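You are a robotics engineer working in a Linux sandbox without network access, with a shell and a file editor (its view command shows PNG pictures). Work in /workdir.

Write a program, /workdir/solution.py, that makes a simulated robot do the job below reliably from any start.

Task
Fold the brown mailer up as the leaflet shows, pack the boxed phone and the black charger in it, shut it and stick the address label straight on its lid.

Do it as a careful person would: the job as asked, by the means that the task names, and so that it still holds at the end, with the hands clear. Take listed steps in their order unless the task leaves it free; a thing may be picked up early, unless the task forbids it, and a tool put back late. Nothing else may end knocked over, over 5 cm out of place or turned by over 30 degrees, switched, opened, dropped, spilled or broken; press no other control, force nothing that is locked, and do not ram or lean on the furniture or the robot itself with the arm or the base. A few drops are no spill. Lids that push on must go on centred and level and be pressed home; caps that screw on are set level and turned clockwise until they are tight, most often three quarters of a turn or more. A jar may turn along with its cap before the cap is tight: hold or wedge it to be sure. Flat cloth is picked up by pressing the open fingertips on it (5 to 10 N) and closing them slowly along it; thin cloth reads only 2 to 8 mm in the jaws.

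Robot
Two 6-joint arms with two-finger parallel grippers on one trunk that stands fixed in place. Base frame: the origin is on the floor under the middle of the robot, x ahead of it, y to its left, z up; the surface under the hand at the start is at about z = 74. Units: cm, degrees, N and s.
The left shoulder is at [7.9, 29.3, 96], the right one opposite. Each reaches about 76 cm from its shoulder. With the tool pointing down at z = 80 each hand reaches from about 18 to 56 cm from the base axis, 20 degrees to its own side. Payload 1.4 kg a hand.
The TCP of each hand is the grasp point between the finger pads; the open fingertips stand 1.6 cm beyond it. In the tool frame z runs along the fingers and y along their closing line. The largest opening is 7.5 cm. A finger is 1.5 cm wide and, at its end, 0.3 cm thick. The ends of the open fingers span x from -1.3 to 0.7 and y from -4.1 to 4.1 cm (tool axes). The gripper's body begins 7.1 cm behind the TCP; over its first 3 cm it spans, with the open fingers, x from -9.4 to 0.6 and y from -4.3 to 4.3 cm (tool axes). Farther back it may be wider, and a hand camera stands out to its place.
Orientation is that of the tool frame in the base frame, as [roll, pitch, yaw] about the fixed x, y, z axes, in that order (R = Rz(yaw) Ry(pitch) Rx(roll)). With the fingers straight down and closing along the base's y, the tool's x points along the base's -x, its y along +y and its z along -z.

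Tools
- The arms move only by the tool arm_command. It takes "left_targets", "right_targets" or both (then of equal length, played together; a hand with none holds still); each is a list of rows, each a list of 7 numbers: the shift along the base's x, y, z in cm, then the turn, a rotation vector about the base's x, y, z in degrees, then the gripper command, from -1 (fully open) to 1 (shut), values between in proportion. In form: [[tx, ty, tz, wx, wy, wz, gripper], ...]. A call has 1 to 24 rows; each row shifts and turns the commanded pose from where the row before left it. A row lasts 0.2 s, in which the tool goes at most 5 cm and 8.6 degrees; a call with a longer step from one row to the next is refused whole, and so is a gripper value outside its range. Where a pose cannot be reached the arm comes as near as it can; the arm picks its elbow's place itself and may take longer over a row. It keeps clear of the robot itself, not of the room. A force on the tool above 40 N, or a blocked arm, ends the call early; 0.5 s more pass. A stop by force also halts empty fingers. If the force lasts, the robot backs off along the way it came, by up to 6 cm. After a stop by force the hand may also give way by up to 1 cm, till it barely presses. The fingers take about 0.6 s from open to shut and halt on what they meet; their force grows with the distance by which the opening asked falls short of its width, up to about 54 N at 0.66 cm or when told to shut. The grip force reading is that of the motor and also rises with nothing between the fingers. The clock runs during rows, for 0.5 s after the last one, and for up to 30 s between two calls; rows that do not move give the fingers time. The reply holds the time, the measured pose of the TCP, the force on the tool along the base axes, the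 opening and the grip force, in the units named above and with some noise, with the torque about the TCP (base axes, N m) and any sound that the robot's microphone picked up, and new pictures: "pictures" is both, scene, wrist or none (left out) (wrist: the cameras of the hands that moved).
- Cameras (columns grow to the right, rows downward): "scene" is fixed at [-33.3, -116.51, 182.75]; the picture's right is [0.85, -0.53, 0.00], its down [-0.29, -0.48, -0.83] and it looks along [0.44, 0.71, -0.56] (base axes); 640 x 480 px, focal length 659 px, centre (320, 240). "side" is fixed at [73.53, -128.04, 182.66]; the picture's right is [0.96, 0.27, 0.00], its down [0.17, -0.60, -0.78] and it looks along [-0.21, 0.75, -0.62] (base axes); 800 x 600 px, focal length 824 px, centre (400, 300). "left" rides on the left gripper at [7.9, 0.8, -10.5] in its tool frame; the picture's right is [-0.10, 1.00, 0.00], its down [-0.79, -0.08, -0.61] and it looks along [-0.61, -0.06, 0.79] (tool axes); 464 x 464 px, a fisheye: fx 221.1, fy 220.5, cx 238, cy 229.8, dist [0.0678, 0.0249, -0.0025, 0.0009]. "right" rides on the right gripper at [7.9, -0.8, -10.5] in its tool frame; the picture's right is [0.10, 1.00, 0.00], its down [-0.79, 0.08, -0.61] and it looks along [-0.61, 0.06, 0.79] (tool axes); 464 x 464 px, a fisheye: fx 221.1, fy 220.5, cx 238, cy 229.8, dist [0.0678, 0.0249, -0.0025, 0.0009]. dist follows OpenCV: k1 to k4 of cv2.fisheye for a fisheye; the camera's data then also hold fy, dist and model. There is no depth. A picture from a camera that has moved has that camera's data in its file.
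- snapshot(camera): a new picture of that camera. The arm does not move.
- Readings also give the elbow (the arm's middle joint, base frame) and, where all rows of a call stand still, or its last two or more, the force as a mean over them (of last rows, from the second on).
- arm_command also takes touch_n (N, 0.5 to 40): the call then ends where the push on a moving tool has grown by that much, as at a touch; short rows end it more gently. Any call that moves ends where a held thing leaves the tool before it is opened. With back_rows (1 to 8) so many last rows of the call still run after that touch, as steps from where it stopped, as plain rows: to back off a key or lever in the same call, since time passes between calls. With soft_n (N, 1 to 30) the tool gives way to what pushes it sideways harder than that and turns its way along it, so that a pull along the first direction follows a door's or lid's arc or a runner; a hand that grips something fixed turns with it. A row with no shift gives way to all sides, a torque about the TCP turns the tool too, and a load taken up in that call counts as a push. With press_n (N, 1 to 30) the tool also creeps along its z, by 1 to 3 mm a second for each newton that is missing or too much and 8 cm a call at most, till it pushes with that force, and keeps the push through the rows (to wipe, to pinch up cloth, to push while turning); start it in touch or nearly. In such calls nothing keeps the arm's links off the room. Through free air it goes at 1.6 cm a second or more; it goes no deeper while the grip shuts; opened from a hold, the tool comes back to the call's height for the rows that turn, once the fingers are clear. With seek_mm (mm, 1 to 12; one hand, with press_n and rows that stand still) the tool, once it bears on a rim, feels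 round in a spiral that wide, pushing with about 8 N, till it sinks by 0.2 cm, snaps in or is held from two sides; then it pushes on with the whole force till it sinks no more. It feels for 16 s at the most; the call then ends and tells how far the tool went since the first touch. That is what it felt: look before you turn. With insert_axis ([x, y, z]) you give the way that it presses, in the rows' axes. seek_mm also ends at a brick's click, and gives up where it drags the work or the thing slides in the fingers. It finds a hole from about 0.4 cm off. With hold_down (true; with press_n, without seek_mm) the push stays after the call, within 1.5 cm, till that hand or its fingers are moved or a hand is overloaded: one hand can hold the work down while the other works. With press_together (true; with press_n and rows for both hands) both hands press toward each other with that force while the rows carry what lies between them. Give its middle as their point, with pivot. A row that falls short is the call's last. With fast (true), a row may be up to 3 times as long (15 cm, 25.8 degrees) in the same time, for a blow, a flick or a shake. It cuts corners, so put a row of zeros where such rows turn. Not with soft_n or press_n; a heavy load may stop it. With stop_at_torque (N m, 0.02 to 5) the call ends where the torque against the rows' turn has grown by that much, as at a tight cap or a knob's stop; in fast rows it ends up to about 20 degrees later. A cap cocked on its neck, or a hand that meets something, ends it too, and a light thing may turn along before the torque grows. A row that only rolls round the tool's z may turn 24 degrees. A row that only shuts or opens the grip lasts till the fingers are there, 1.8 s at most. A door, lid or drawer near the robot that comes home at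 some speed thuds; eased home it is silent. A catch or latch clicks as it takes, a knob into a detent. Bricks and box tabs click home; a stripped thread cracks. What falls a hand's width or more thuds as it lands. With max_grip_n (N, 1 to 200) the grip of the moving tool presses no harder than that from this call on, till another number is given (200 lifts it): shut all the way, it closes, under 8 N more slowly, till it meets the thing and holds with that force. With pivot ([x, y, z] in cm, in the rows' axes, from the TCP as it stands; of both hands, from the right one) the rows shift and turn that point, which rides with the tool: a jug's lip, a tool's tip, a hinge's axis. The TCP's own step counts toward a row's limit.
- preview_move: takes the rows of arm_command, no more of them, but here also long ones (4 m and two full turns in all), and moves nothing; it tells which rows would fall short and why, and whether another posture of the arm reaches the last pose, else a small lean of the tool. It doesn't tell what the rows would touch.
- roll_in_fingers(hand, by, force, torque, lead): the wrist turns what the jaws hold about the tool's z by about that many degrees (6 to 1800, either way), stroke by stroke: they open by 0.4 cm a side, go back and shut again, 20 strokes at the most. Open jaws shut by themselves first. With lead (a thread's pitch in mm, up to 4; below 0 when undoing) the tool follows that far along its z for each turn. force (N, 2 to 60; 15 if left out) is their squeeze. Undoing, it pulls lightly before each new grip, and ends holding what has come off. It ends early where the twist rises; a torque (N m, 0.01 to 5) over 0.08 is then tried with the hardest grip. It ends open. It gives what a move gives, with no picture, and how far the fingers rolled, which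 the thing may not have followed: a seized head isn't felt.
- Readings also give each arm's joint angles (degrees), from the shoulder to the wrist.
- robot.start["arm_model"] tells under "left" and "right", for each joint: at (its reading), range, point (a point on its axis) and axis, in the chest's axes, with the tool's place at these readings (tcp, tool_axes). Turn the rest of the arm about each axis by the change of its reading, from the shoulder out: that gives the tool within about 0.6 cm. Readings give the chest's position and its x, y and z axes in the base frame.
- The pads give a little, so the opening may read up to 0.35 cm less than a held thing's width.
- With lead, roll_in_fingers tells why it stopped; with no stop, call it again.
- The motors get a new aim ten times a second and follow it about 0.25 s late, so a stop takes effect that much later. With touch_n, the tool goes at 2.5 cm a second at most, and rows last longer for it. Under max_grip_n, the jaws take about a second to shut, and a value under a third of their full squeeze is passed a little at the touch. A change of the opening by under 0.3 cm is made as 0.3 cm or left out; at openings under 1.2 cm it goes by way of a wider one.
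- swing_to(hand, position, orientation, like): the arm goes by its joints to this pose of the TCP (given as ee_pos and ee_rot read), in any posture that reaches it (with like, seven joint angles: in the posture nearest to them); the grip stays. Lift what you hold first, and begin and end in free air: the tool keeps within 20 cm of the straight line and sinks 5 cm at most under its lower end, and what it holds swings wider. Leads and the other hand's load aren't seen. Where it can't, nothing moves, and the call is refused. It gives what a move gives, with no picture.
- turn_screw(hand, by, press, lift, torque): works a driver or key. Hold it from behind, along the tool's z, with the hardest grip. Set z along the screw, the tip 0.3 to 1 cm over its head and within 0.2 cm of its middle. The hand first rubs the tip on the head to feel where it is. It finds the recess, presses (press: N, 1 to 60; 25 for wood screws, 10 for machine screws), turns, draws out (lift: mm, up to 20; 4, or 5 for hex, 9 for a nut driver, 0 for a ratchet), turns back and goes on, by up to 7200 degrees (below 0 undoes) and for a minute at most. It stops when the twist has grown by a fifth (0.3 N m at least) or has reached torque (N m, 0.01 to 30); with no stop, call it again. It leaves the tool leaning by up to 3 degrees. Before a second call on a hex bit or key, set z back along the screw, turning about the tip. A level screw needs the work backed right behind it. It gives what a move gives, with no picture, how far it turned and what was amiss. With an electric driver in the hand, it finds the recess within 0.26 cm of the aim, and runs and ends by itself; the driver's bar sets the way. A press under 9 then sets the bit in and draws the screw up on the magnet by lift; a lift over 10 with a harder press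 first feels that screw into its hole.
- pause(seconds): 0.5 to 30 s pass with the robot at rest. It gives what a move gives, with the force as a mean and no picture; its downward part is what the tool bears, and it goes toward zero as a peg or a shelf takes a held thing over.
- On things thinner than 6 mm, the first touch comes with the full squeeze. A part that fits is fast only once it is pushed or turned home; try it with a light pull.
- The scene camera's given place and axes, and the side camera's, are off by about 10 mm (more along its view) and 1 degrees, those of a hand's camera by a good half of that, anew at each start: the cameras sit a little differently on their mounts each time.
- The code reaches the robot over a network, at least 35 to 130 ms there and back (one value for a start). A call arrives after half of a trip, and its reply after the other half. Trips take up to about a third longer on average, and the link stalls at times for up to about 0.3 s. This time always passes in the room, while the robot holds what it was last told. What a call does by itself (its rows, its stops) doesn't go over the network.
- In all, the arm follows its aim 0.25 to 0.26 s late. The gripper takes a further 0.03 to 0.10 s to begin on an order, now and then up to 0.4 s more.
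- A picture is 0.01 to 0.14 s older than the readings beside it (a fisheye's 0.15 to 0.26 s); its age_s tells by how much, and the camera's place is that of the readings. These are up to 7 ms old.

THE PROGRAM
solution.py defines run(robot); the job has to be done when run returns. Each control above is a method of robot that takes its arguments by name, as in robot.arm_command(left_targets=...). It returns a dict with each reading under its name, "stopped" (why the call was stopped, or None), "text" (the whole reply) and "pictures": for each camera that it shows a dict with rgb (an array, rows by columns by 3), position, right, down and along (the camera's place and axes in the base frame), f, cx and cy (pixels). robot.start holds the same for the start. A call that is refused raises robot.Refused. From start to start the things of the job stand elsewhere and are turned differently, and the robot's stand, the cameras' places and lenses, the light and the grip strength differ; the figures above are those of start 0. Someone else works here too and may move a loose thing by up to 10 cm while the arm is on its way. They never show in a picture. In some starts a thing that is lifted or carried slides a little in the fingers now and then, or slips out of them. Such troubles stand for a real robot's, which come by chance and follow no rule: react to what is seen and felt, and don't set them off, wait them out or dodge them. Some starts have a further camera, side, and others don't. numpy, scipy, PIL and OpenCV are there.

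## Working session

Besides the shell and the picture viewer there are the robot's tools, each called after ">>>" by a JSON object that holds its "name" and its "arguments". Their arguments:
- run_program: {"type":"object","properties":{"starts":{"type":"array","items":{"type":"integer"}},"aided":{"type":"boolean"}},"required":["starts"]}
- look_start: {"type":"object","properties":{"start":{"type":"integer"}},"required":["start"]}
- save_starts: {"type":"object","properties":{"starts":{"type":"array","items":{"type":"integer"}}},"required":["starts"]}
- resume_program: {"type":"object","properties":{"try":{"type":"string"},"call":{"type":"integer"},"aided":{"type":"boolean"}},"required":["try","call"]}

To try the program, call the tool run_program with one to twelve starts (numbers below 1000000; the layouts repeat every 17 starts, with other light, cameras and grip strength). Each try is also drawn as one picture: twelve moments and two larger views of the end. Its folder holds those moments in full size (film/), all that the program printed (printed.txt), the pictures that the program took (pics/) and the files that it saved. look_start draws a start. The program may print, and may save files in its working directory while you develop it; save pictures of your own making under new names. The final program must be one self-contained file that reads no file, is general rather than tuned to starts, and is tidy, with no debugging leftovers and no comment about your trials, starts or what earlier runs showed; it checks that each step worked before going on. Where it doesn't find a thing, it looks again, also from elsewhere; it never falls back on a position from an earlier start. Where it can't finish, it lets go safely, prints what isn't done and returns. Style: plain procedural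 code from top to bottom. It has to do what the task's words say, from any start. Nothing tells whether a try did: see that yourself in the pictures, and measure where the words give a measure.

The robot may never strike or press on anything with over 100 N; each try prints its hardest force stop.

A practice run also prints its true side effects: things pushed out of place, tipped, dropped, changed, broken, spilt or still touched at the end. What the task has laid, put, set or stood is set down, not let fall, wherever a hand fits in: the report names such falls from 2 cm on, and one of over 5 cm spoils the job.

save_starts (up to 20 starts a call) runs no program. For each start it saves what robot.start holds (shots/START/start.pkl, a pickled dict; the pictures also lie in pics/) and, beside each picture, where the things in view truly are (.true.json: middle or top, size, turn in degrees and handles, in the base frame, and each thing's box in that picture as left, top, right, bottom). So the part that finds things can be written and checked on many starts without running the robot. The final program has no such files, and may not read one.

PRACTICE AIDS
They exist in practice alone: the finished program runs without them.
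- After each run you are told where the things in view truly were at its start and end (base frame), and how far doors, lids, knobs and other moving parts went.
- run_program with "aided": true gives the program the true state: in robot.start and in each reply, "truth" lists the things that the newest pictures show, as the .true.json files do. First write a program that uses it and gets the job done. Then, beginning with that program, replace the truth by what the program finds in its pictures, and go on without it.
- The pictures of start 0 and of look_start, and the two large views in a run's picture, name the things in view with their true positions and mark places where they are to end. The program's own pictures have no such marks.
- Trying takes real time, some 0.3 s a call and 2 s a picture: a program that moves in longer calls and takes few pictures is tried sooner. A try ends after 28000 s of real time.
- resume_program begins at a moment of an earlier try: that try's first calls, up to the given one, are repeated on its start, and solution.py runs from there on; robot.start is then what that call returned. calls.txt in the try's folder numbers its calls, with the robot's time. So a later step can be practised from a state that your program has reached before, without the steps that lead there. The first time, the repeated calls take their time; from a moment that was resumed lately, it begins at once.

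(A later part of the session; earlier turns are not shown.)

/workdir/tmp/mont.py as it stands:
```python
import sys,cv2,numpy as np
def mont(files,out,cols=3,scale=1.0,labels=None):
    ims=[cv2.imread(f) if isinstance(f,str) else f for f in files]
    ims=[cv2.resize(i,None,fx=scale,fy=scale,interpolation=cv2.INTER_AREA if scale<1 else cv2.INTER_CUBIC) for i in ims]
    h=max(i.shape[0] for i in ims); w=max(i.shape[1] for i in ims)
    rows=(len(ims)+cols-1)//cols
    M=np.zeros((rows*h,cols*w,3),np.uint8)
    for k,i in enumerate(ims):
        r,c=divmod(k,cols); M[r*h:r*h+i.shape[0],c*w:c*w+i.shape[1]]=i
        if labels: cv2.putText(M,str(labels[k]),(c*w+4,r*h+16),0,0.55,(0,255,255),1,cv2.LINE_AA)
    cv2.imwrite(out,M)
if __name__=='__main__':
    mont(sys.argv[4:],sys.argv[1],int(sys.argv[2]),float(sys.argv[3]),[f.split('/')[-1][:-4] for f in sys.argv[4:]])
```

View /workdir/tmp/a.png

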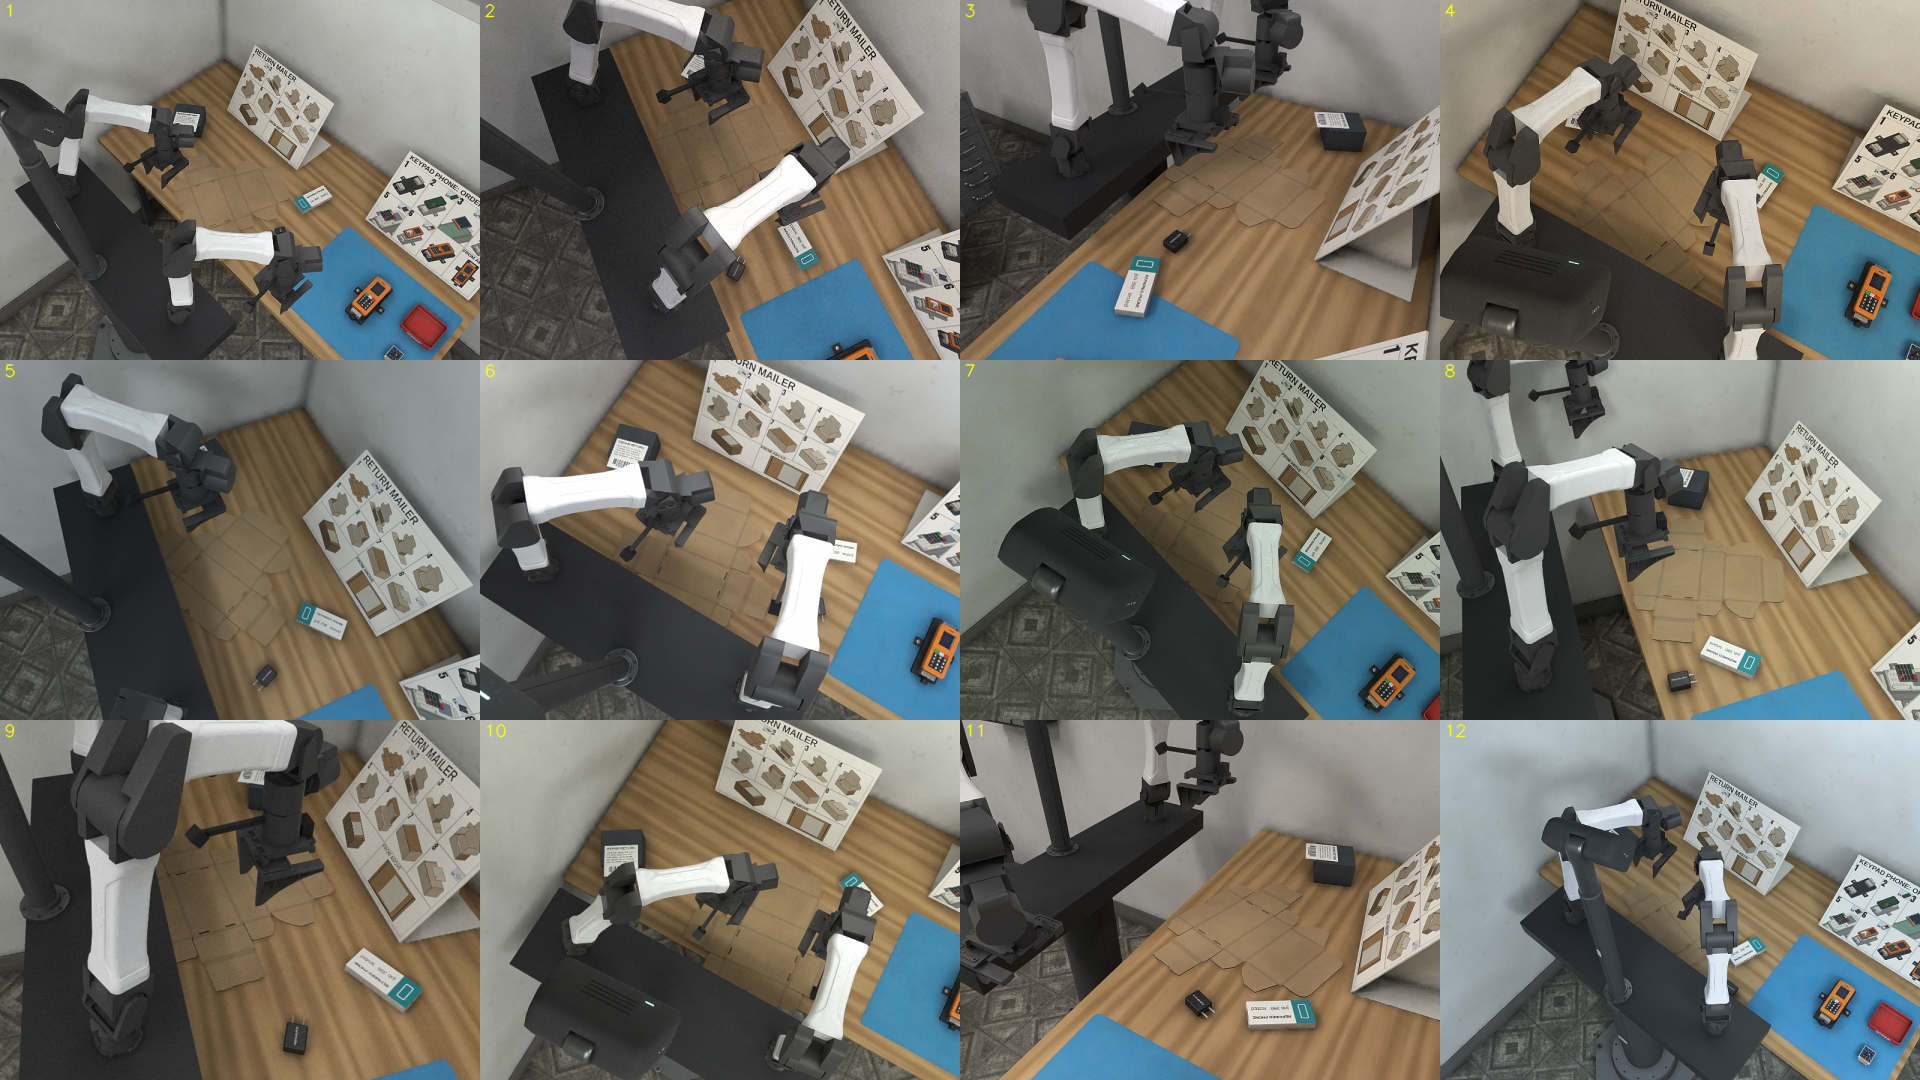

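View /workdir/tmp/b.png

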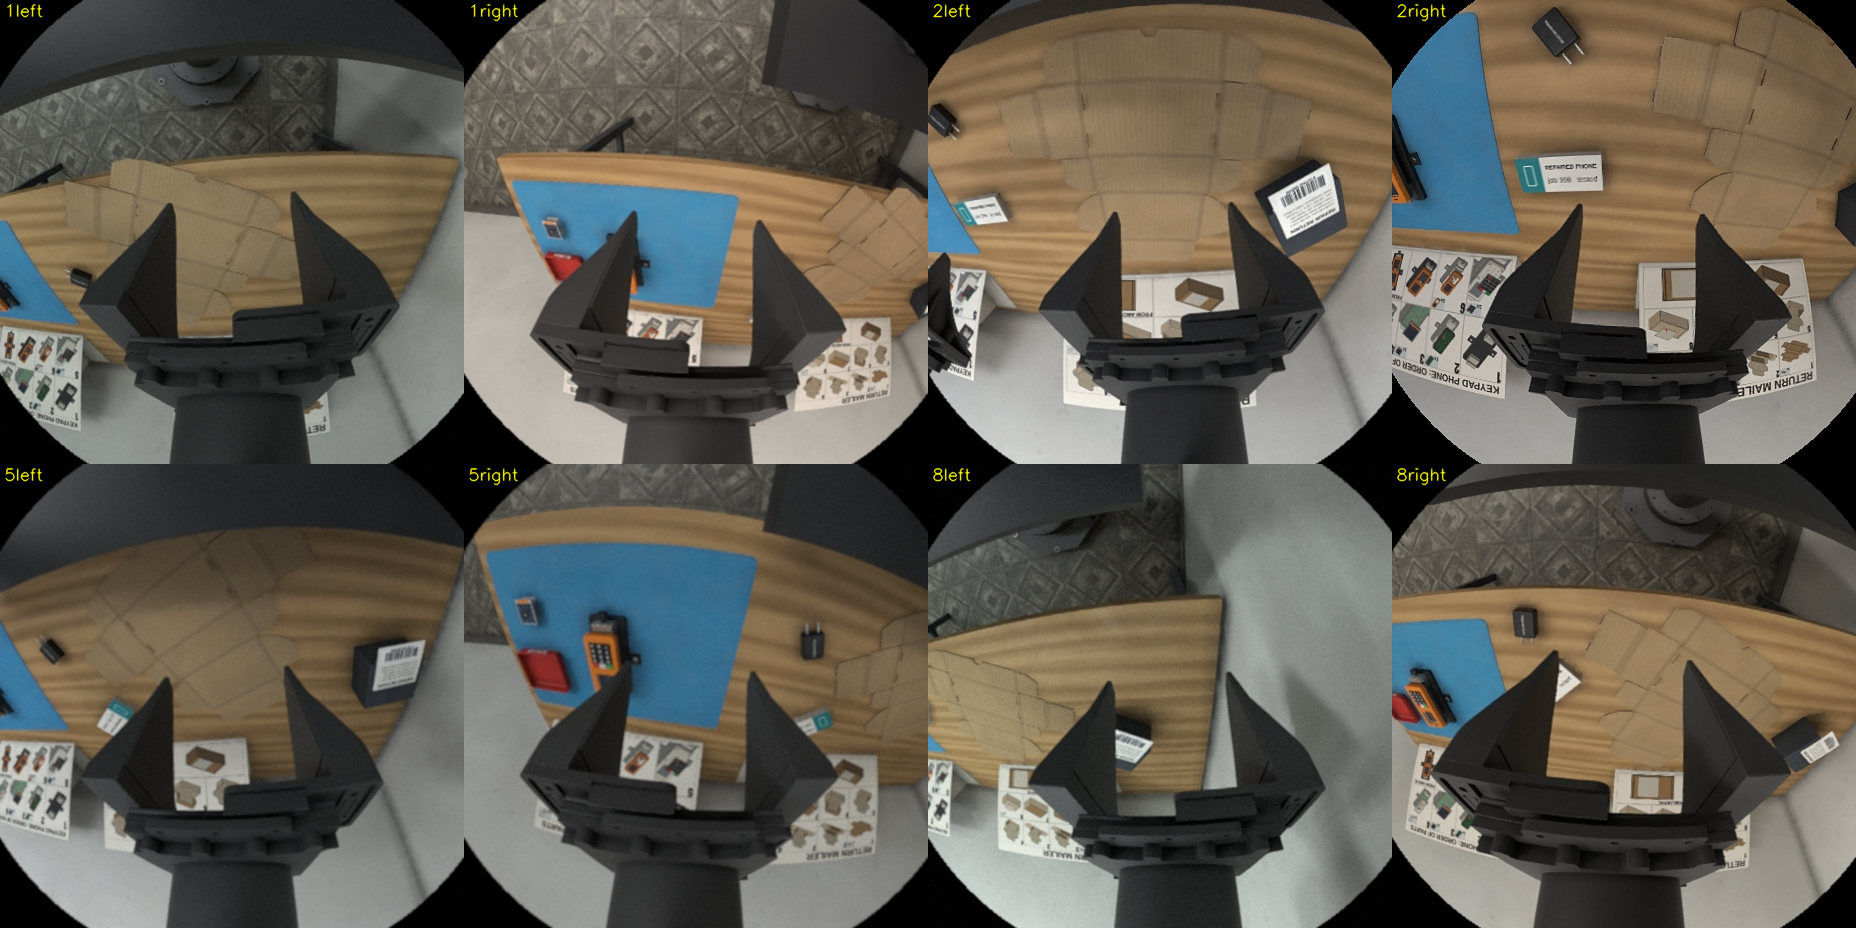

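```bash
cd /workdir; python3 - <<'E'
import pickle,numpy as np
d=pickle.load(open('shots/0/start.pkl','rb'))
def ray(c,u,v):
    p=d['pictures'][c]; r=p['along']+p['right']*(u-p['cx'])/p['f']+p['down']*(v-p['cy'])/p['f']; return p['position'],r/np.linalg.norm(r)
def tri(a,b):
    A=np.zeros((3,3));B=np.zeros(3)
    for o,r in (a,b):
        M=np.eye(3)-np.outer(r,r);A+=M;B+=M@o
    return np.linalg.solve(A,B)
print(tri(ray('side',513,386),ray('scene',430,290)))
print(tri(ray('side',642,173),ray('scene',388,126)))
print(tri(ray('side',622,262),ray('scene',481,187)))
for uv in [(513,386),(355,243),(140,598),(480,182),(657,205)]:
    o,r=ray('side',*uv);print(uv,o+r*(74-o[2])/r[2])
E
cat > solution.py <<'E'
import numpy as np, cv2, pickle
from scipy.spatial.transform import Rotation as Rot
def run(robot):
    st=robot.start
    print([a for a in dir(robot) if not a.startswith('_')])
    r=st
    cur={h:[np.array(st[h+'_ee_pos']),Rot.from_euler('xyz',st[h+'_ee_rot'],degrees=True)] for h in ('left','right')}
    def go(h,p,R,g=-1,**k):
        p0,R0=cur[h]; dp=np.array(p)-p0; w=(R*R0.inv()).as_rotvec(degrees=True)
        n=int(max(1,np.ceil(np.linalg.norm(dp)/3),np.ceil(np.linalg.norm(w)/7)))
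        rows=[[*(dp/n),*(w/n),g]]*n+[[0]*6+[g]]
        r=robot.arm_command(**{h+'_targets':rows},**k)
        cur[h]=[np.array(p,float),R]
        print(r['text']); return r
    D=Rot.from_matrix(np.diag([-1,1,-1.]))
    def tilt(a,yaw=0): return Rot.from_euler('z',yaw,degrees=True)*Rot.from_euler('y',-a,degrees=True)*D
    go('right',[30,-35,100],D)
    for p,a in [([45,8,100],30),([52,8,103],50),([58,15,106],55),([58,-2,106],55),([56,15,95],50),([56,-2,95],50),([52,8,88],35)]:
        go('left',p,tilt(a)); robot.pause(0.5); robot.snapshot('left')
    print(r['truth'] if 'truth' in r else None)
E
```

```text
[ 63.78434127 -14.92035752  73.94714743]
[81.00854927 29.06305661 99.08024286]
[ 78.69107555 -12.37763095 101.59710402]
(513, 386) [ 63.78728865 -15.40313456  74.        ]
(355, 243) [20.50196515 21.50745631 74.        ]
(140, 598) [ 18.84855314 -73.71918371  74.        ]
(480, 182) [42.94925294 56.76244526 74.        ]
(657, 205) [87.46125119 57.65997614 74.        ]
```

>>> {"name": "run_program", "arguments": {"starts": [0], "aided": true}}

```text
start 0: the program crashed; ended at 4 s after 2 calls; force stops 0; side effects: none; picture: runs/002_start0/film.png
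truly, at the start (base frame, cm): brown mailer middle [36.8, 4.6, 74.1], turned -67.0 degrees; boxed phone middle [41.8, -31.6, 74.8], turned -22.0 degrees; brown mailer inside top [37.1, 4.8, 74.3], turned -67.0 degrees; black charger middle [25.6, -16.5, 75.0], turned -101.0 degrees; address label middle [35.1, 44.9, 81.5], turned -98.0 degrees; brown mailer left outer wall middle [31.7, 16.7, 74.1], turned to -0.0 degrees (shut 90.0, open 0.0); brown mailer right front ear middle [33.5, -9.6, 74.1], turned to -0.0 degrees (shut 90.0, open 0.0); brown mailer left back ear middle [40.0, 18.9, 74.1], turned to 0.0 degrees (shut 90.0, open 0.0); brown mailer left wall top middle [30.3, 20.0, 74.1], turned to 0.0 degrees (shut 90.0, open 0.0); brown mailer left inner wall middle [29.0, 23.3, 74.1], turned to 0.0 degrees (shut 90.0, open 0.0); brown mailer left front ear middle [24.3, 12.3, 74.1], turned to -0.0 degrees (shut 90.0, open 0.0); brown mailer back wall middle [44.8, 8.0, 74.1], turned to -0.0 degrees (shut 90.0, open 0.0); brown mailer right outer wall middle [41.8, -7.4, 74.1], turned to -0.0 degrees (shut 90.0, open 0.0); brown mailer right wall top middle [43.2, -10.8, 74.1], turned to 0.0 degrees (shut 90.0, open 0.0); brown mailer left lid wing middle [48.3, 21.5, 74.1], turned to 0.0 degrees (shut 90.0, open 0.0); brown mailer right inner wall middle [44.6, -14.0, 74.1], turned to 0.0 degrees (shut 90.0, open 0.0)
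truly, at the end (base frame, cm): brown mailer middle [36.8, 4.6, 74.1], turned -67.0 degrees; boxed phone middle [41.8, -31.6, 74.8], turned -22.0 degrees; brown mailer inside top [37.1, 4.8, 74.3], turned -67.0 degrees; black charger middle [25.6, -16.5, 75.0], turned -101.0 degrees; address label middle [35.1, 44.9, 81.5], turned -98.0 degrees; brown mailer back wall middle [44.8, 8.0, 74.1], turned to -0.0 degrees (shut 90.0, open 0.0); brown mailer lid middle [52.6, 11.3, 74.1], turned to -0.0 degrees (shut 90.0, open 0.0); brown mailer left back ear middle [40.0, 18.9, 74.1], turned to 0.0 degrees (shut 90.0, open 0.0); brown mailer right back ear middle [49.2, -3.0, 74.1], turned to 0.0 degrees (shut 90.0, open 0.0); brown mailer left lid wing middle [48.3, 21.5, 74.1], turned to 0.0 degrees (shut 90.0, open 0.0); brown mailer right lid wing middle [56.9, 1.0, 74.1], turned to 0.0 degrees (shut 90.0, open 0.0); brown mailer left outer wall middle [31.7, 16.7, 74.1], turned to -0.0 degrees (shut 90.0, open 0.0); brown mailer right outer wall middle [41.8, -7.4, 74.1], turned to -0.0 degrees (shut 90.0, open 0.0); brown mailer tuck flap middle [60.1, 14.4, 74.1], turned to -0.0 degrees (shut 90.0, open 0.0); brown mailer front wall middle [28.8, 1.3, 74.1], turned to 0.0 degrees (shut 90.0, open 0.0); brown mailer left wall top middle [30.3, 20.0, 74.1], turned to 0.0 degrees (shut 90.0, open 0.0)
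truly, parts that move: brown mailer left outer wall turns from 90 (shut) to 0 (open) degrees: -0 at the start, -0 to -0 on the way, -0 at the end; brown mailer right front ear turns from 90 (shut) to 0 (open) degrees: -0 at the start, -0 to -0 on the way, -0 at the end; brown mailer left back ear turns from 90 (shut) to 0 (open) degrees: 0 at the start, 0 to 0 on the way, 0 at the end; brown mailer left wall top turns from 90 (shut) to 0 (open) degrees: 0 at the start, 0 to 0 on the way, 0 at the end; brown mailer left inner wall turns from 90 (shut) to 0 (open) degrees: 0 at the start, 0 to 0 on the way, 0 at the end; brown mailer left front ear turns from 90 (shut) to 0 (open) degrees: -0 at the start, -0 to -0 on the way, -0 at the end; brown mailer back wall turns from 90 (shut) to 0 (open) degrees: -0 at the start, -0 to -0 on the way, -0 at the end; brown mailer right outer wall turns from 90 (shut) to 0 (open) degrees: -0 at the start, -0 to -0 on the way, -0 at the end
['Refused', 'start']
time: 2.4
left_ee_pos: [35.63, 16.73, 95.59]
left_ee_rot: [-179.6, -0.2, -180.0]
left_contact_force: [-0.5, 0.3, -0.3]
left_torque: [0.01, 0.0, 0.0]
left_gripper_width: 7.49
left_grip_force: 0.1
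left_joint angles: [21.1, 20.7, 0.0, 85.5, 73.8, 89.6, 21.1]
left_elbow: [16.61, 25.91, 120.71]
right_ee_pos: [29.83, -34.92, 99.77]
right_ee_rot: [-179.5, 0.0, 179.8]
right_contact_force: [-0.7, 0.8, -1.5]
right_torque: [-0.08, 0.01, 0.01]
right_gripper_width: 7.49
right_grip_force: 0.2
right_joint angles: [-9.6, 3.1, 0.0, 97.4, 79.4, 90.5, -9.5]
right_elbow: [9.4, -30.59, 122.41]
right joints allow a turn about the tool's z of: [130.0, -110.0]
chest position: [-0.02, 0.02, 96.02]
chest axes: [[1.0, 0.0, 0.0], [0.0, 1.0, 0.0], [0.0, 0.0, 1.0]]
time: 4.2
left_ee_pos: [44.68, 8.25, 100.06]
left_ee_rot: [-179.9, 29.3, 179.7]
left_contact_force: [-4.7, 4.0, -1.9]
left_torque: [-0.02, 0.01, -0.03]
left_gripper_width: 7.49
left_grip_force: 0.0
left_joint angles: [32.3, 23.3, 0.0, 73.3, 57.9, 105.0, 28.6]
left_elbow: [16.5, 23.41, 120.31]
right_ee_pos: [29.84, -34.92, 99.78]
right_ee_rot: [-179.5, 0.0, 179.8]
right_contact_force: [-1.7, 0.8, -1.1]
right_torque: [-0.04, -0.04, -0.06]
right_gripper_width: 7.49
right_grip_force: 0.1
right_joint angles: [-9.6, 3.1, 0.0, 97.4, 79.4, 90.5, -9.5]
right_elbow: [9.4, -30.59, 122.41]
left joints allow a turn about the tool's z of: [150.0, -90.0]
chest position: [-0.02, 0.02, 96.02]
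chest axes: [[1.0, 0.0, 0.0], [0.0, 1.0, 0.0], [0.0, 0.0, 1.0]]
Traceback (most recent call last):
  File "solution.py", line 19, in run
    go('left',p,tilt(a)); robot.pause(0.5); robot.snapshot('left')
                          ~~~~~~~~~~~^^^^^
TypeError: Robot.__getattr__.<locals>.call() takes 0 positional arguments but 1 was given
```

```bash
cd /workdir; sed -i "s/robot.pause(0.5); robot.snapshot('left')/robot.pause(seconds=0.5); robot.snapshot(camera='left')/; s/print(r\['text'\]); return r/print(r[h+'_ee_pos'],r[h+'_ee_rot'],r['stopped']); return r/; /truth/d" solution.py; cat solution.py | tail -5
```

```text
    D=Rot.from_matrix(np.diag([-1,1,-1.]))
    def tilt(a,yaw=0): return Rot.from_euler('z',yaw,degrees=True)*Rot.from_euler('y',-a,degrees=True)*D
    go('right',[30,-35,100],D)
    for p,a in [([45,8,100],30),([52,8,103],50),([58,15,106],55),([58,-2,106],55),([56,15,95],50),([56,-2,95],50),([52,8,88],35)]:
        go('left',p,tilt(a)); robot.pause(seconds=0.5); robot.snapshot(camera='left')
```

>>> {"name": "run_program", "arguments": {"starts": [0], "aided": true}}

```text
start 0: the program ran to its end; ended at 23 s after 22 calls; force stops 0; side effects: none; picture: runs/003_start0/film.png
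truly, at the start (base frame, cm): brown mailer middle [36.8, 4.6, 74.1], turned -67.0 degrees; boxed phone middle [41.8, -31.6, 74.8], turned -22.0 degrees; brown mailer inside top [37.1, 4.8, 74.3], turned -67.0 degrees; black charger middle [25.6, -16.5, 75.0], turned -101.0 degrees; address label middle [35.1, 44.9, 81.5], turned -98.0 degrees; brown mailer left outer wall middle [31.7, 16.7, 74.1], turned to -0.0 degrees (shut 90.0, open 0.0); brown mailer right front ear middle [33.5, -9.6, 74.1], turned to -0.0 degrees (shut 90.0, open 0.0); brown mailer left back ear middle [40.0, 18.9, 74.1], turned to 0.0 degrees (shut 90.0, open 0.0); brown mailer left wall top middle [30.3, 20.0, 74.1], turned to 0.0 degrees (shut 90.0, open 0.0); brown mailer left inner wall middle [29.0, 23.3, 74.1], turned to 0.0 degrees (shut 90.0, open 0.0); brown mailer left front ear middle [24.3, 12.3, 74.1], turned to -0.0 degrees (shut 90.0, open 0.0); brown mailer back wall middle [44.8, 8.0, 74.1], turned to -0.0 degrees (shut 90.0, open 0.0); brown mailer right outer wall middle [41.8, -7.4, 74.1], turned to -0.0 degrees (shut 90.0, open 0.0); brown mailer right wall top middle [43.2, -10.8, 74.1], turned to 0.0 degrees (shut 90.0, open 0.0); brown mailer left lid wing middle [48.3, 21.5, 74.1], turned to 0.0 degrees (shut 90.0, open 0.0); brown mailer right inner wall middle [44.6, -14.0, 74.1], turned to 0.0 degrees (shut 90.0, open 0.0)
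truly, at the end (base frame, cm): brown mailer middle [36.8, 4.6, 74.1], turned -67.0 degrees; boxed phone middle [41.8, -31.6, 74.8], turned -22.0 degrees; brown mailer inside top [37.1, 4.8, 74.3], turned -67.0 degrees; black charger middle [25.6, -16.5, 75.0], turned -101.0 degrees; address label middle [35.1, 44.9, 81.5], turned -98.0 degrees; brown mailer lid middle [52.6, 11.3, 74.1], turned to -0.0 degrees (shut 90.0, open 0.0); brown mailer back wall middle [44.8, 8.0, 74.1], turned to -0.0 degrees (shut 90.0, open 0.0); brown mailer right lid wing middle [56.9, 1.0, 74.1], turned to 0.0 degrees (shut 90.0, open 0.0); brown mailer tuck flap middle [60.1, 14.4, 74.1], turned to -0.0 degrees (shut 90.0, open 0.0); brown mailer right back ear middle [49.2, -3.0, 74.1], turned to 0.0 degrees (shut 90.0, open 0.0); brown mailer left lid wing middle [48.3, 21.5, 74.1], turned to 0.0 degrees (shut 90.0, open 0.0); brown mailer left back ear middle [40.0, 18.9, 74.1], turned to 0.0 degrees (shut 90.0, open 0.0); brown mailer right outer wall middle [41.8, -7.4, 74.1], turned to -0.0 degrees (shut 90.0, open 0.0); leaflet middle [76.4, 5.0, 87.3], turned -93.0 degrees; brown mailer left outer wall middle [31.7, 16.7, 74.1], turned to -0.0 degrees (shut 90.0, open 0.0); brown mailer right wall top middle [43.2, -10.8, 74.1], turned to 0.0 degrees (shut 90.0, open 0.0)
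truly, parts that move: brown mailer left outer wall turns from 90 (shut) to 0 (open) degrees: -0 at the start, -0 to -0 on the way, -0 at the end; brown mailer right front ear turns from 90 (shut) to 0 (open) degrees: -0 at the start, -0 to -0 on the way, -0 at the end; brown mailer left back ear turns from 90 (shut) to 0 (open) degrees: 0 at the start, 0 to 0 on the way, 0 at the end; brown mailer left wall top turns from 90 (shut) to 0 (open) degrees: 0 at the start, 0 to 0 on the way, 0 at the end; brown mailer left inner wall turns from 90 (shut) to 0 (open) degrees: 0 at the start, 0 to 0 on the way, 0 at the end; brown mailer left front ear turns from 90 (shut) to 0 (open) degrees: -0 at the start, -0 to -0 on the way, -0 at the end; brown mailer back wall turns from 90 (shut) to 0 (open) degrees: -0 at the start, -0 to -0 on the way, -0 at the end; brown mailer right outer wall turns from 90 (shut) to 0 (open) degrees: -0 at the start, -0 to -0 on the way, -0 at the end
['Refused', 'start']
[29.83, -34.96, 99.83] [-179.5, 0.1, 180.0] None
[44.74, 8.19, 100.18] [-180.0, 29.7, 179.7] None
[51.73, 7.71, 102.64] [179.9, 49.2, 179.5] None
[57.77, 15.15, 106.11] [-180.0, 55.1, -179.6] None
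[57.71, -0.99, 106.63] [-178.5, 55.7, -179.5] None
[55.81, 16.03, 94.18] [179.4, 49.7, 179.7] None
[55.81, -0.74, 95.19] [-179.5, 50.5, -180.0] None
[51.84, 9.29, 87.19] [179.3, 34.7, 179.6] None
```

```bash
cd /workdir; ls runs/003_start0 runs/003_start0/*; cat runs/003_start0/calls.txt | head -8; python3 - <<'E'
import glob,cv2,sys
sys.path.insert(0,'tmp')
from mont import mont
fs=sorted(glob.glob('runs/003_start0/pics/*left.png'))
mont([cv2.imread(f)[::-1,::-1].copy() for f in fs],'tmp/a.png',4,1,[f[-12:] for f in fs])
E
```

```text
runs/003_start0/calls.txt
runs/003_start0/film.png
runs/003_start0/printed.txt
runs/003_start0/solution.py

runs/003_start0:
calls.txt
film
film.png
pics
printed.txt
solution.py

runs/003_start0/film:
00_0s.png
01_0s.png
02_5s.png
03_5s.png
04_11s.png
05_11s.png
06_16s.png
07_16s.png
08_22s.png
09_22s.png
10_23s.png
11_23s.png

runs/003_start0/pics:
000_left.json
000_left.png
000_right.json
000_right.png
000_scene.json
000_scene.png
000_side.json
000_side.png
005_left.json
005_left.png
008_left.json
008_left.png
012_left.json
012_left.png
015_left.json
015_left.png
019_left.json
019_left.png
022_left.json
022_left.png
026_left.json
026_left.png
1 2.4 s arm_command
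2 4.2 s arm_command
3 5.3 s pause
4 5.4 s snapshot
5 6.8 s arm_command
6 7.8 s pause
7 7.9 s snapshot
8 9.5 s arm_command
```

View /workdir/tmp/a.png

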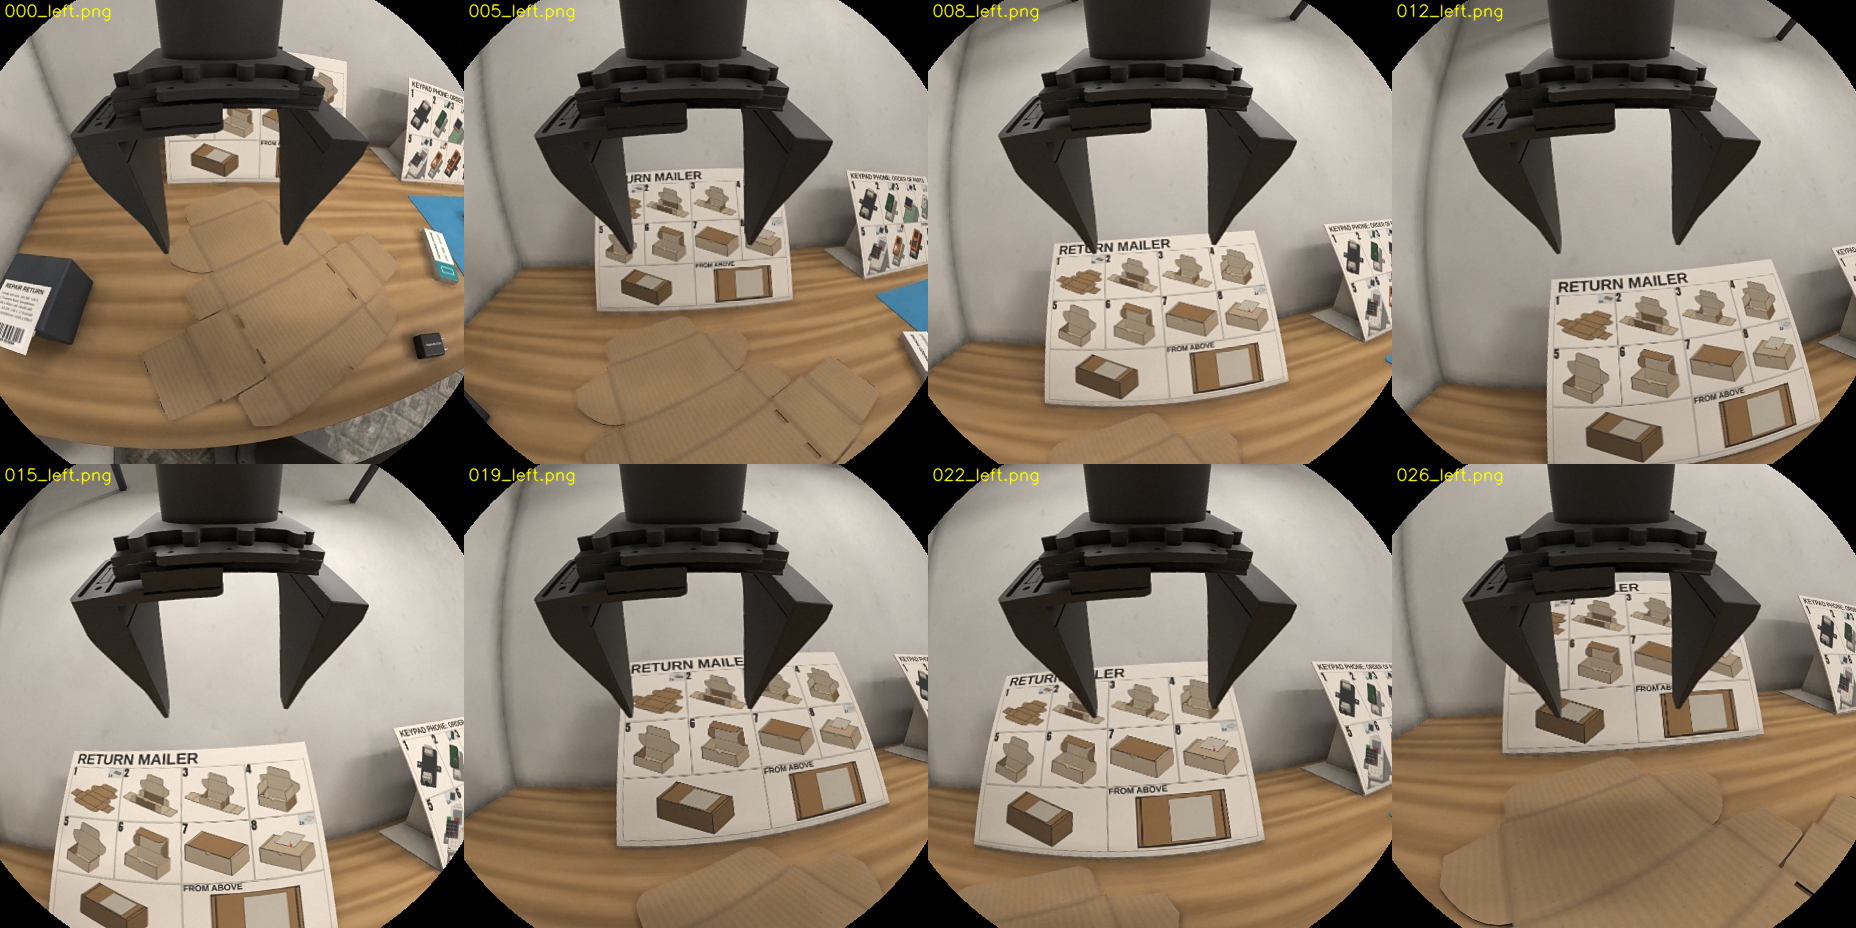

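View /workdir/runs/003_start0/film.png

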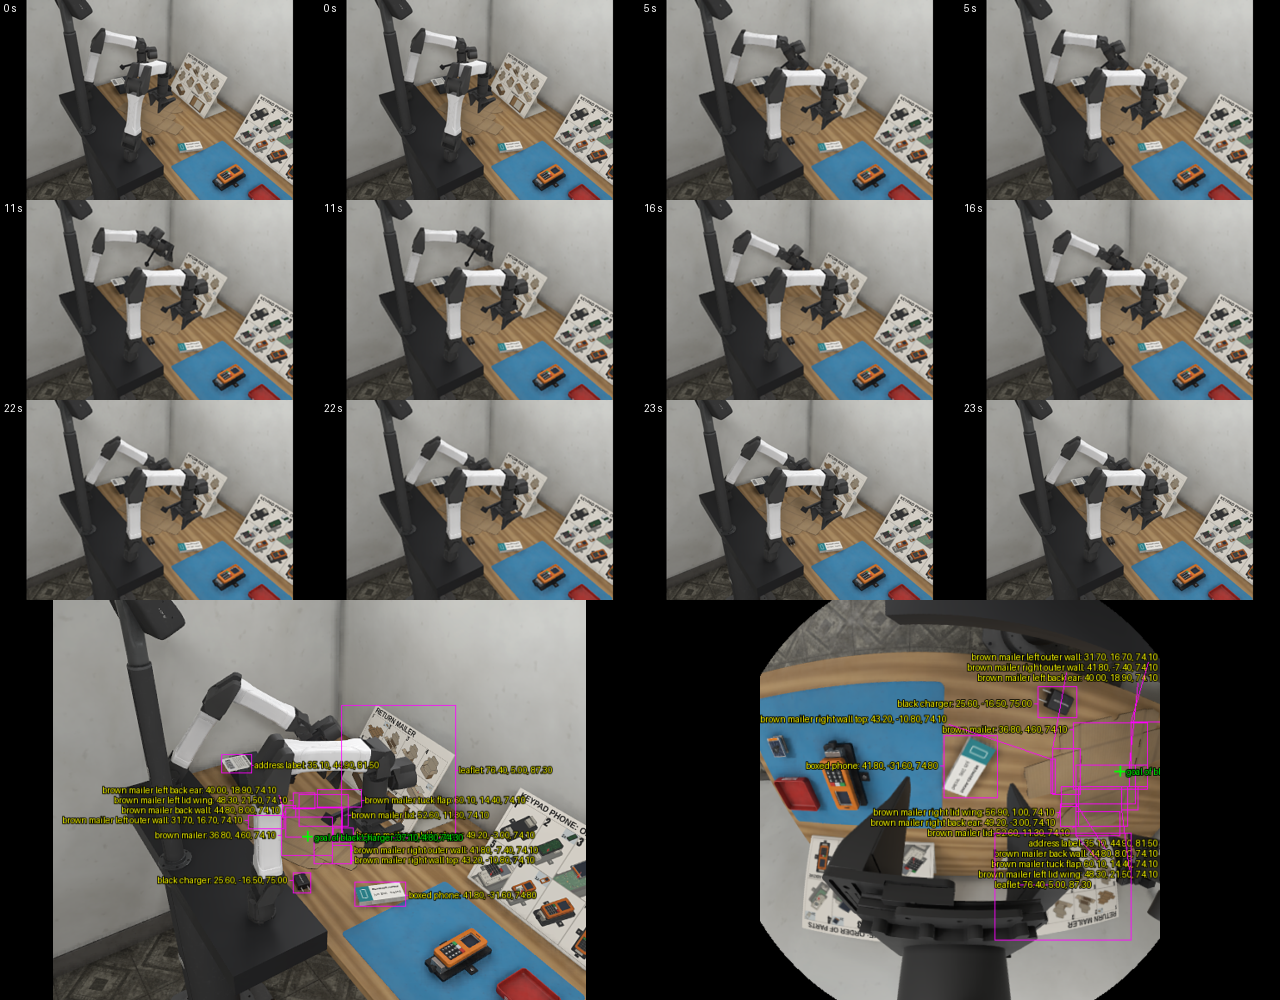

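```bash
cd /workdir; python3 - <<'E'
s=open('solution.py').read()
i=s.index("    go('right',[30,-35,100],D)")
s=s[:i]+'''    go('right',[30,-35,100],D)
    go('left',[52,18,103],tilt(50))
    for p,a in [([74,21,103],60),([73.5,11,103],60),([69.5,11,96],60),([70,21,96],60),([63,15,90],55)]:
        go('left',p,tilt(a)); robot.pause(seconds=0.5); robot.snapshot(camera='left')
    go('left',[52,18,103],tilt(50)); go('left',[35,35,103],tilt(0))
    go('right',[52,-10,103],tilt(50))
    for p,a in [([72.5,-10,103],60),([73,1,103],60),([69,1,96],60),([68.5,-10,96],60),([62,-5,90],55)]:
        go('right',p,tilt(a)); robot.pause(seconds=0.5); robot.snapshot(camera='right')
    go('right',[52,-10,103],tilt(50))
'''
open('solution.py','w').write(s)
E
```

```text
(no output)
```

>>> {"name": "run_program", "arguments": {"starts": [0]}}

```text
start 0: the program ran to its end; ended at 41 s after 36 calls; force stops 0; side effects: none; picture: runs/004_start0/film.png
truly, at the start (base frame, cm): brown mailer middle [36.8, 4.6, 74.1], turned -67.0 degrees; boxed phone middle [41.8, -31.6, 74.8], turned -22.0 degrees; brown mailer inside top [37.1, 4.8, 74.3], turned -67.0 degrees; black charger middle [25.6, -16.5, 75.0], turned -101.0 degrees; address label middle [35.1, 44.9, 81.5], turned -98.0 degrees; brown mailer left outer wall middle [31.7, 16.7, 74.1], turned to -0.0 degrees (shut 90.0, open 0.0); brown mailer right front ear middle [33.5, -9.6, 74.1], turned to -0.0 degrees (shut 90.0, open 0.0); brown mailer left back ear middle [40.0, 18.9, 74.1], turned to 0.0 degrees (shut 90.0, open 0.0); brown mailer left wall top middle [30.3, 20.0, 74.1], turned to 0.0 degrees (shut 90.0, open 0.0); brown mailer left inner wall middle [29.0, 23.3, 74.1], turned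 to 0.0 degrees (shut 90.0, open 0.0); brown mailer left front ear middle [24.3, 12.3, 74.1], turned to -0.0 degrees (shut 90.0, open 0.0); brown mailer back wall middle [44.8, 8.0, 74.1], turned to -0.0 degrees (shut 90.0, open 0.0); brown mailer right outer wall middle [41.8, -7.4, 74.1], turned to -0.0 degrees (shut 90.0, open 0.0); brown mailer right wall top middle [43.2, -10.8, 74.1], turned to 0.0 degrees (shut 90.0, open 0.0); brown mailer left lid wing middle [48.3, 21.5, 74.1], turned to 0.0 degrees (shut 90.0, open 0.0); brown mailer right inner wall middle [44.6, -14.0, 74.1], turned to 0.0 degrees (shut 90.0, open 0.0)
truly, at the end (base frame, cm): brown mailer middle [36.8, 4.6, 74.1], turned -67.0 degrees; boxed phone middle [41.8, -31.6, 74.8], turned -22.0 degrees; brown mailer inside top [37.1, 4.8, 74.3], turned -67.0 degrees; black charger middle [25.6, -16.5, 75.0], turned -101.0 degrees; address label middle [35.1, 44.9, 81.5], turned -98.0 degrees; label feeder middle [38.7, 44.4, 77.7], turned -98.0 degrees; brown mailer right inner wall middle [44.6, -14.0, 74.1], turned to 0.0 degrees (shut 90.0, open 0.0); brown mailer right wall top middle [43.2, -10.8, 74.1], turned to 0.0 degrees (shut 90.0, open 0.0); brown mailer right outer wall middle [41.8, -7.4, 74.1], turned to -0.0 degrees (shut 90.0, open 0.0); brown mailer right front ear middle [33.5, -9.6, 74.1], turned to -0.0 degrees (shut 90.0, open 0.0); brown mailer right back ear middle [49.2, -3.0, 74.1], turned to 0.0 degrees (shut 90.0, open 0.0); brown mailer left inner wall middle [29.0, 23.3, 74.1], turned to 0.0 degrees (shut 90.0, open 0.0); brown mailer left wall top middle [30.3, 20.0, 74.1], turned to 0.0 degrees (shut 90.0, open 0.0); brown mailer right lid wing middle [56.9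, 1.0, 74.1], turned to 0.0 degrees (shut 90.0, open 0.0); brown mailer left back ear middle [40.0, 18.9, 74.1], turned to 0.0 degrees (shut 90.0, open 0.0); brown mailer left outer wall middle [31.7, 16.7, 74.1], turned to -0.0 degrees (shut 90.0, open 0.0)
truly, parts that move: brown mailer left outer wall turns from 90 (shut) to 0 (open) degrees: -0 at the start, -0 to -0 on the way, -0 at the end; brown mailer right front ear turns from 90 (shut) to 0 (open) degrees: -0 at the start, -0 to -0 on the way, -0 at the end; brown mailer left back ear turns from 90 (shut) to 0 (open) degrees: 0 at the start, 0 to 0 on the way, 0 at the end; brown mailer left wall top turns from 90 (shut) to 0 (open) degrees: 0 at the start, 0 to 0 on the way, 0 at the end; brown mailer left inner wall turns from 90 (shut) to 0 (open) degrees: 0 at the start, 0 to 0 on the way, 0 at the end; brown mailer left front ear turns from 90 (shut) to 0 (open) degrees: -0 at the start, -0 to -0 on the way, -0 at the end; brown mailer back wall turns from 90 (shut) to 0 (open) degrees: -0 at the start, -0 to -0 on the way, -0 at the end; brown mailer right outer wall turns from 90 (shut) to 0 (open) degrees: -0 at the start, -0 to -0 on the way, -0 at the end
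['Refused', 'start']
[29.82, -34.99, 99.85] [-179.5, 0.1, 179.9] None
[52.02, 17.68, 102.53] [-179.7, 49.1, 179.7] None
[71.3, 20.62, 102.6] [179.8, 57.9, 179.9] None
[71.27, 19.28, 102.39] [179.4, 58.3, 179.4] None
[66.51, 19.35, 93.99] [178.8, 56.6, 178.8] None
[67.47, 29.02, 95.29] [179.7, 58.1, -179.7] None
[60.7, 23.07, 89.38] [179.8, 52.8, 179.5] None
[49.71, 26.09, 102.45] [180.0, 48.4, -179.9] None
[33.21, 42.22, 102.89] [-179.8, 1.5, 180.0] None
[51.43, -10.32, 102.95] [-179.7, 49.4, -179.7] None
[67.8, -9.77, 103.71] [178.7, 58.8, 178.8] None
[67.75, -9.62, 103.48] [179.0, 58.5, 179.1] None
[63.98, -9.73, 95.51] [-179.7, 57.4, -179.6] None
[63.53, -20.78, 95.17] [-180.0, 57.1, 179.5] None
[56.86, -15.83, 89.11] [-179.7, 52.0, -179.6] None
[46.85, -20.66, 102.15] [-179.9, 47.4, 179.8] None
```

```bash
cd /workdir; python3 - <<'E'
import glob,cv2,sys
sys.path.insert(0,'tmp')
from mont import mont
fs=sorted(glob.glob('runs/004_start0/pics/*left.png'))[1:]+sorted(glob.glob('runs/004_start0/pics/*right.png'))[1:]
print(fs)
mont([cv2.imread(f)[::-1,::-1][150:].copy() for f in fs],'tmp/a.png',3,1.4,[f[-12:] for f in fs])
E
```

```text
['runs/004_start0/pics/006_left.png', 'runs/004_start0/pics/009_left.png', 'runs/004_start0/pics/013_left.png', 'runs/004_start0/pics/016_left.png', 'runs/004_start0/pics/020_left.png', 'runs/004_start0/pics/027_right.png', 'runs/004_start0/pics/030_right.png', 'runs/004_start0/pics/034_right.png', 'runs/004_start0/pics/037_right.png', 'runs/004_start0/pics/041_right.png']
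```

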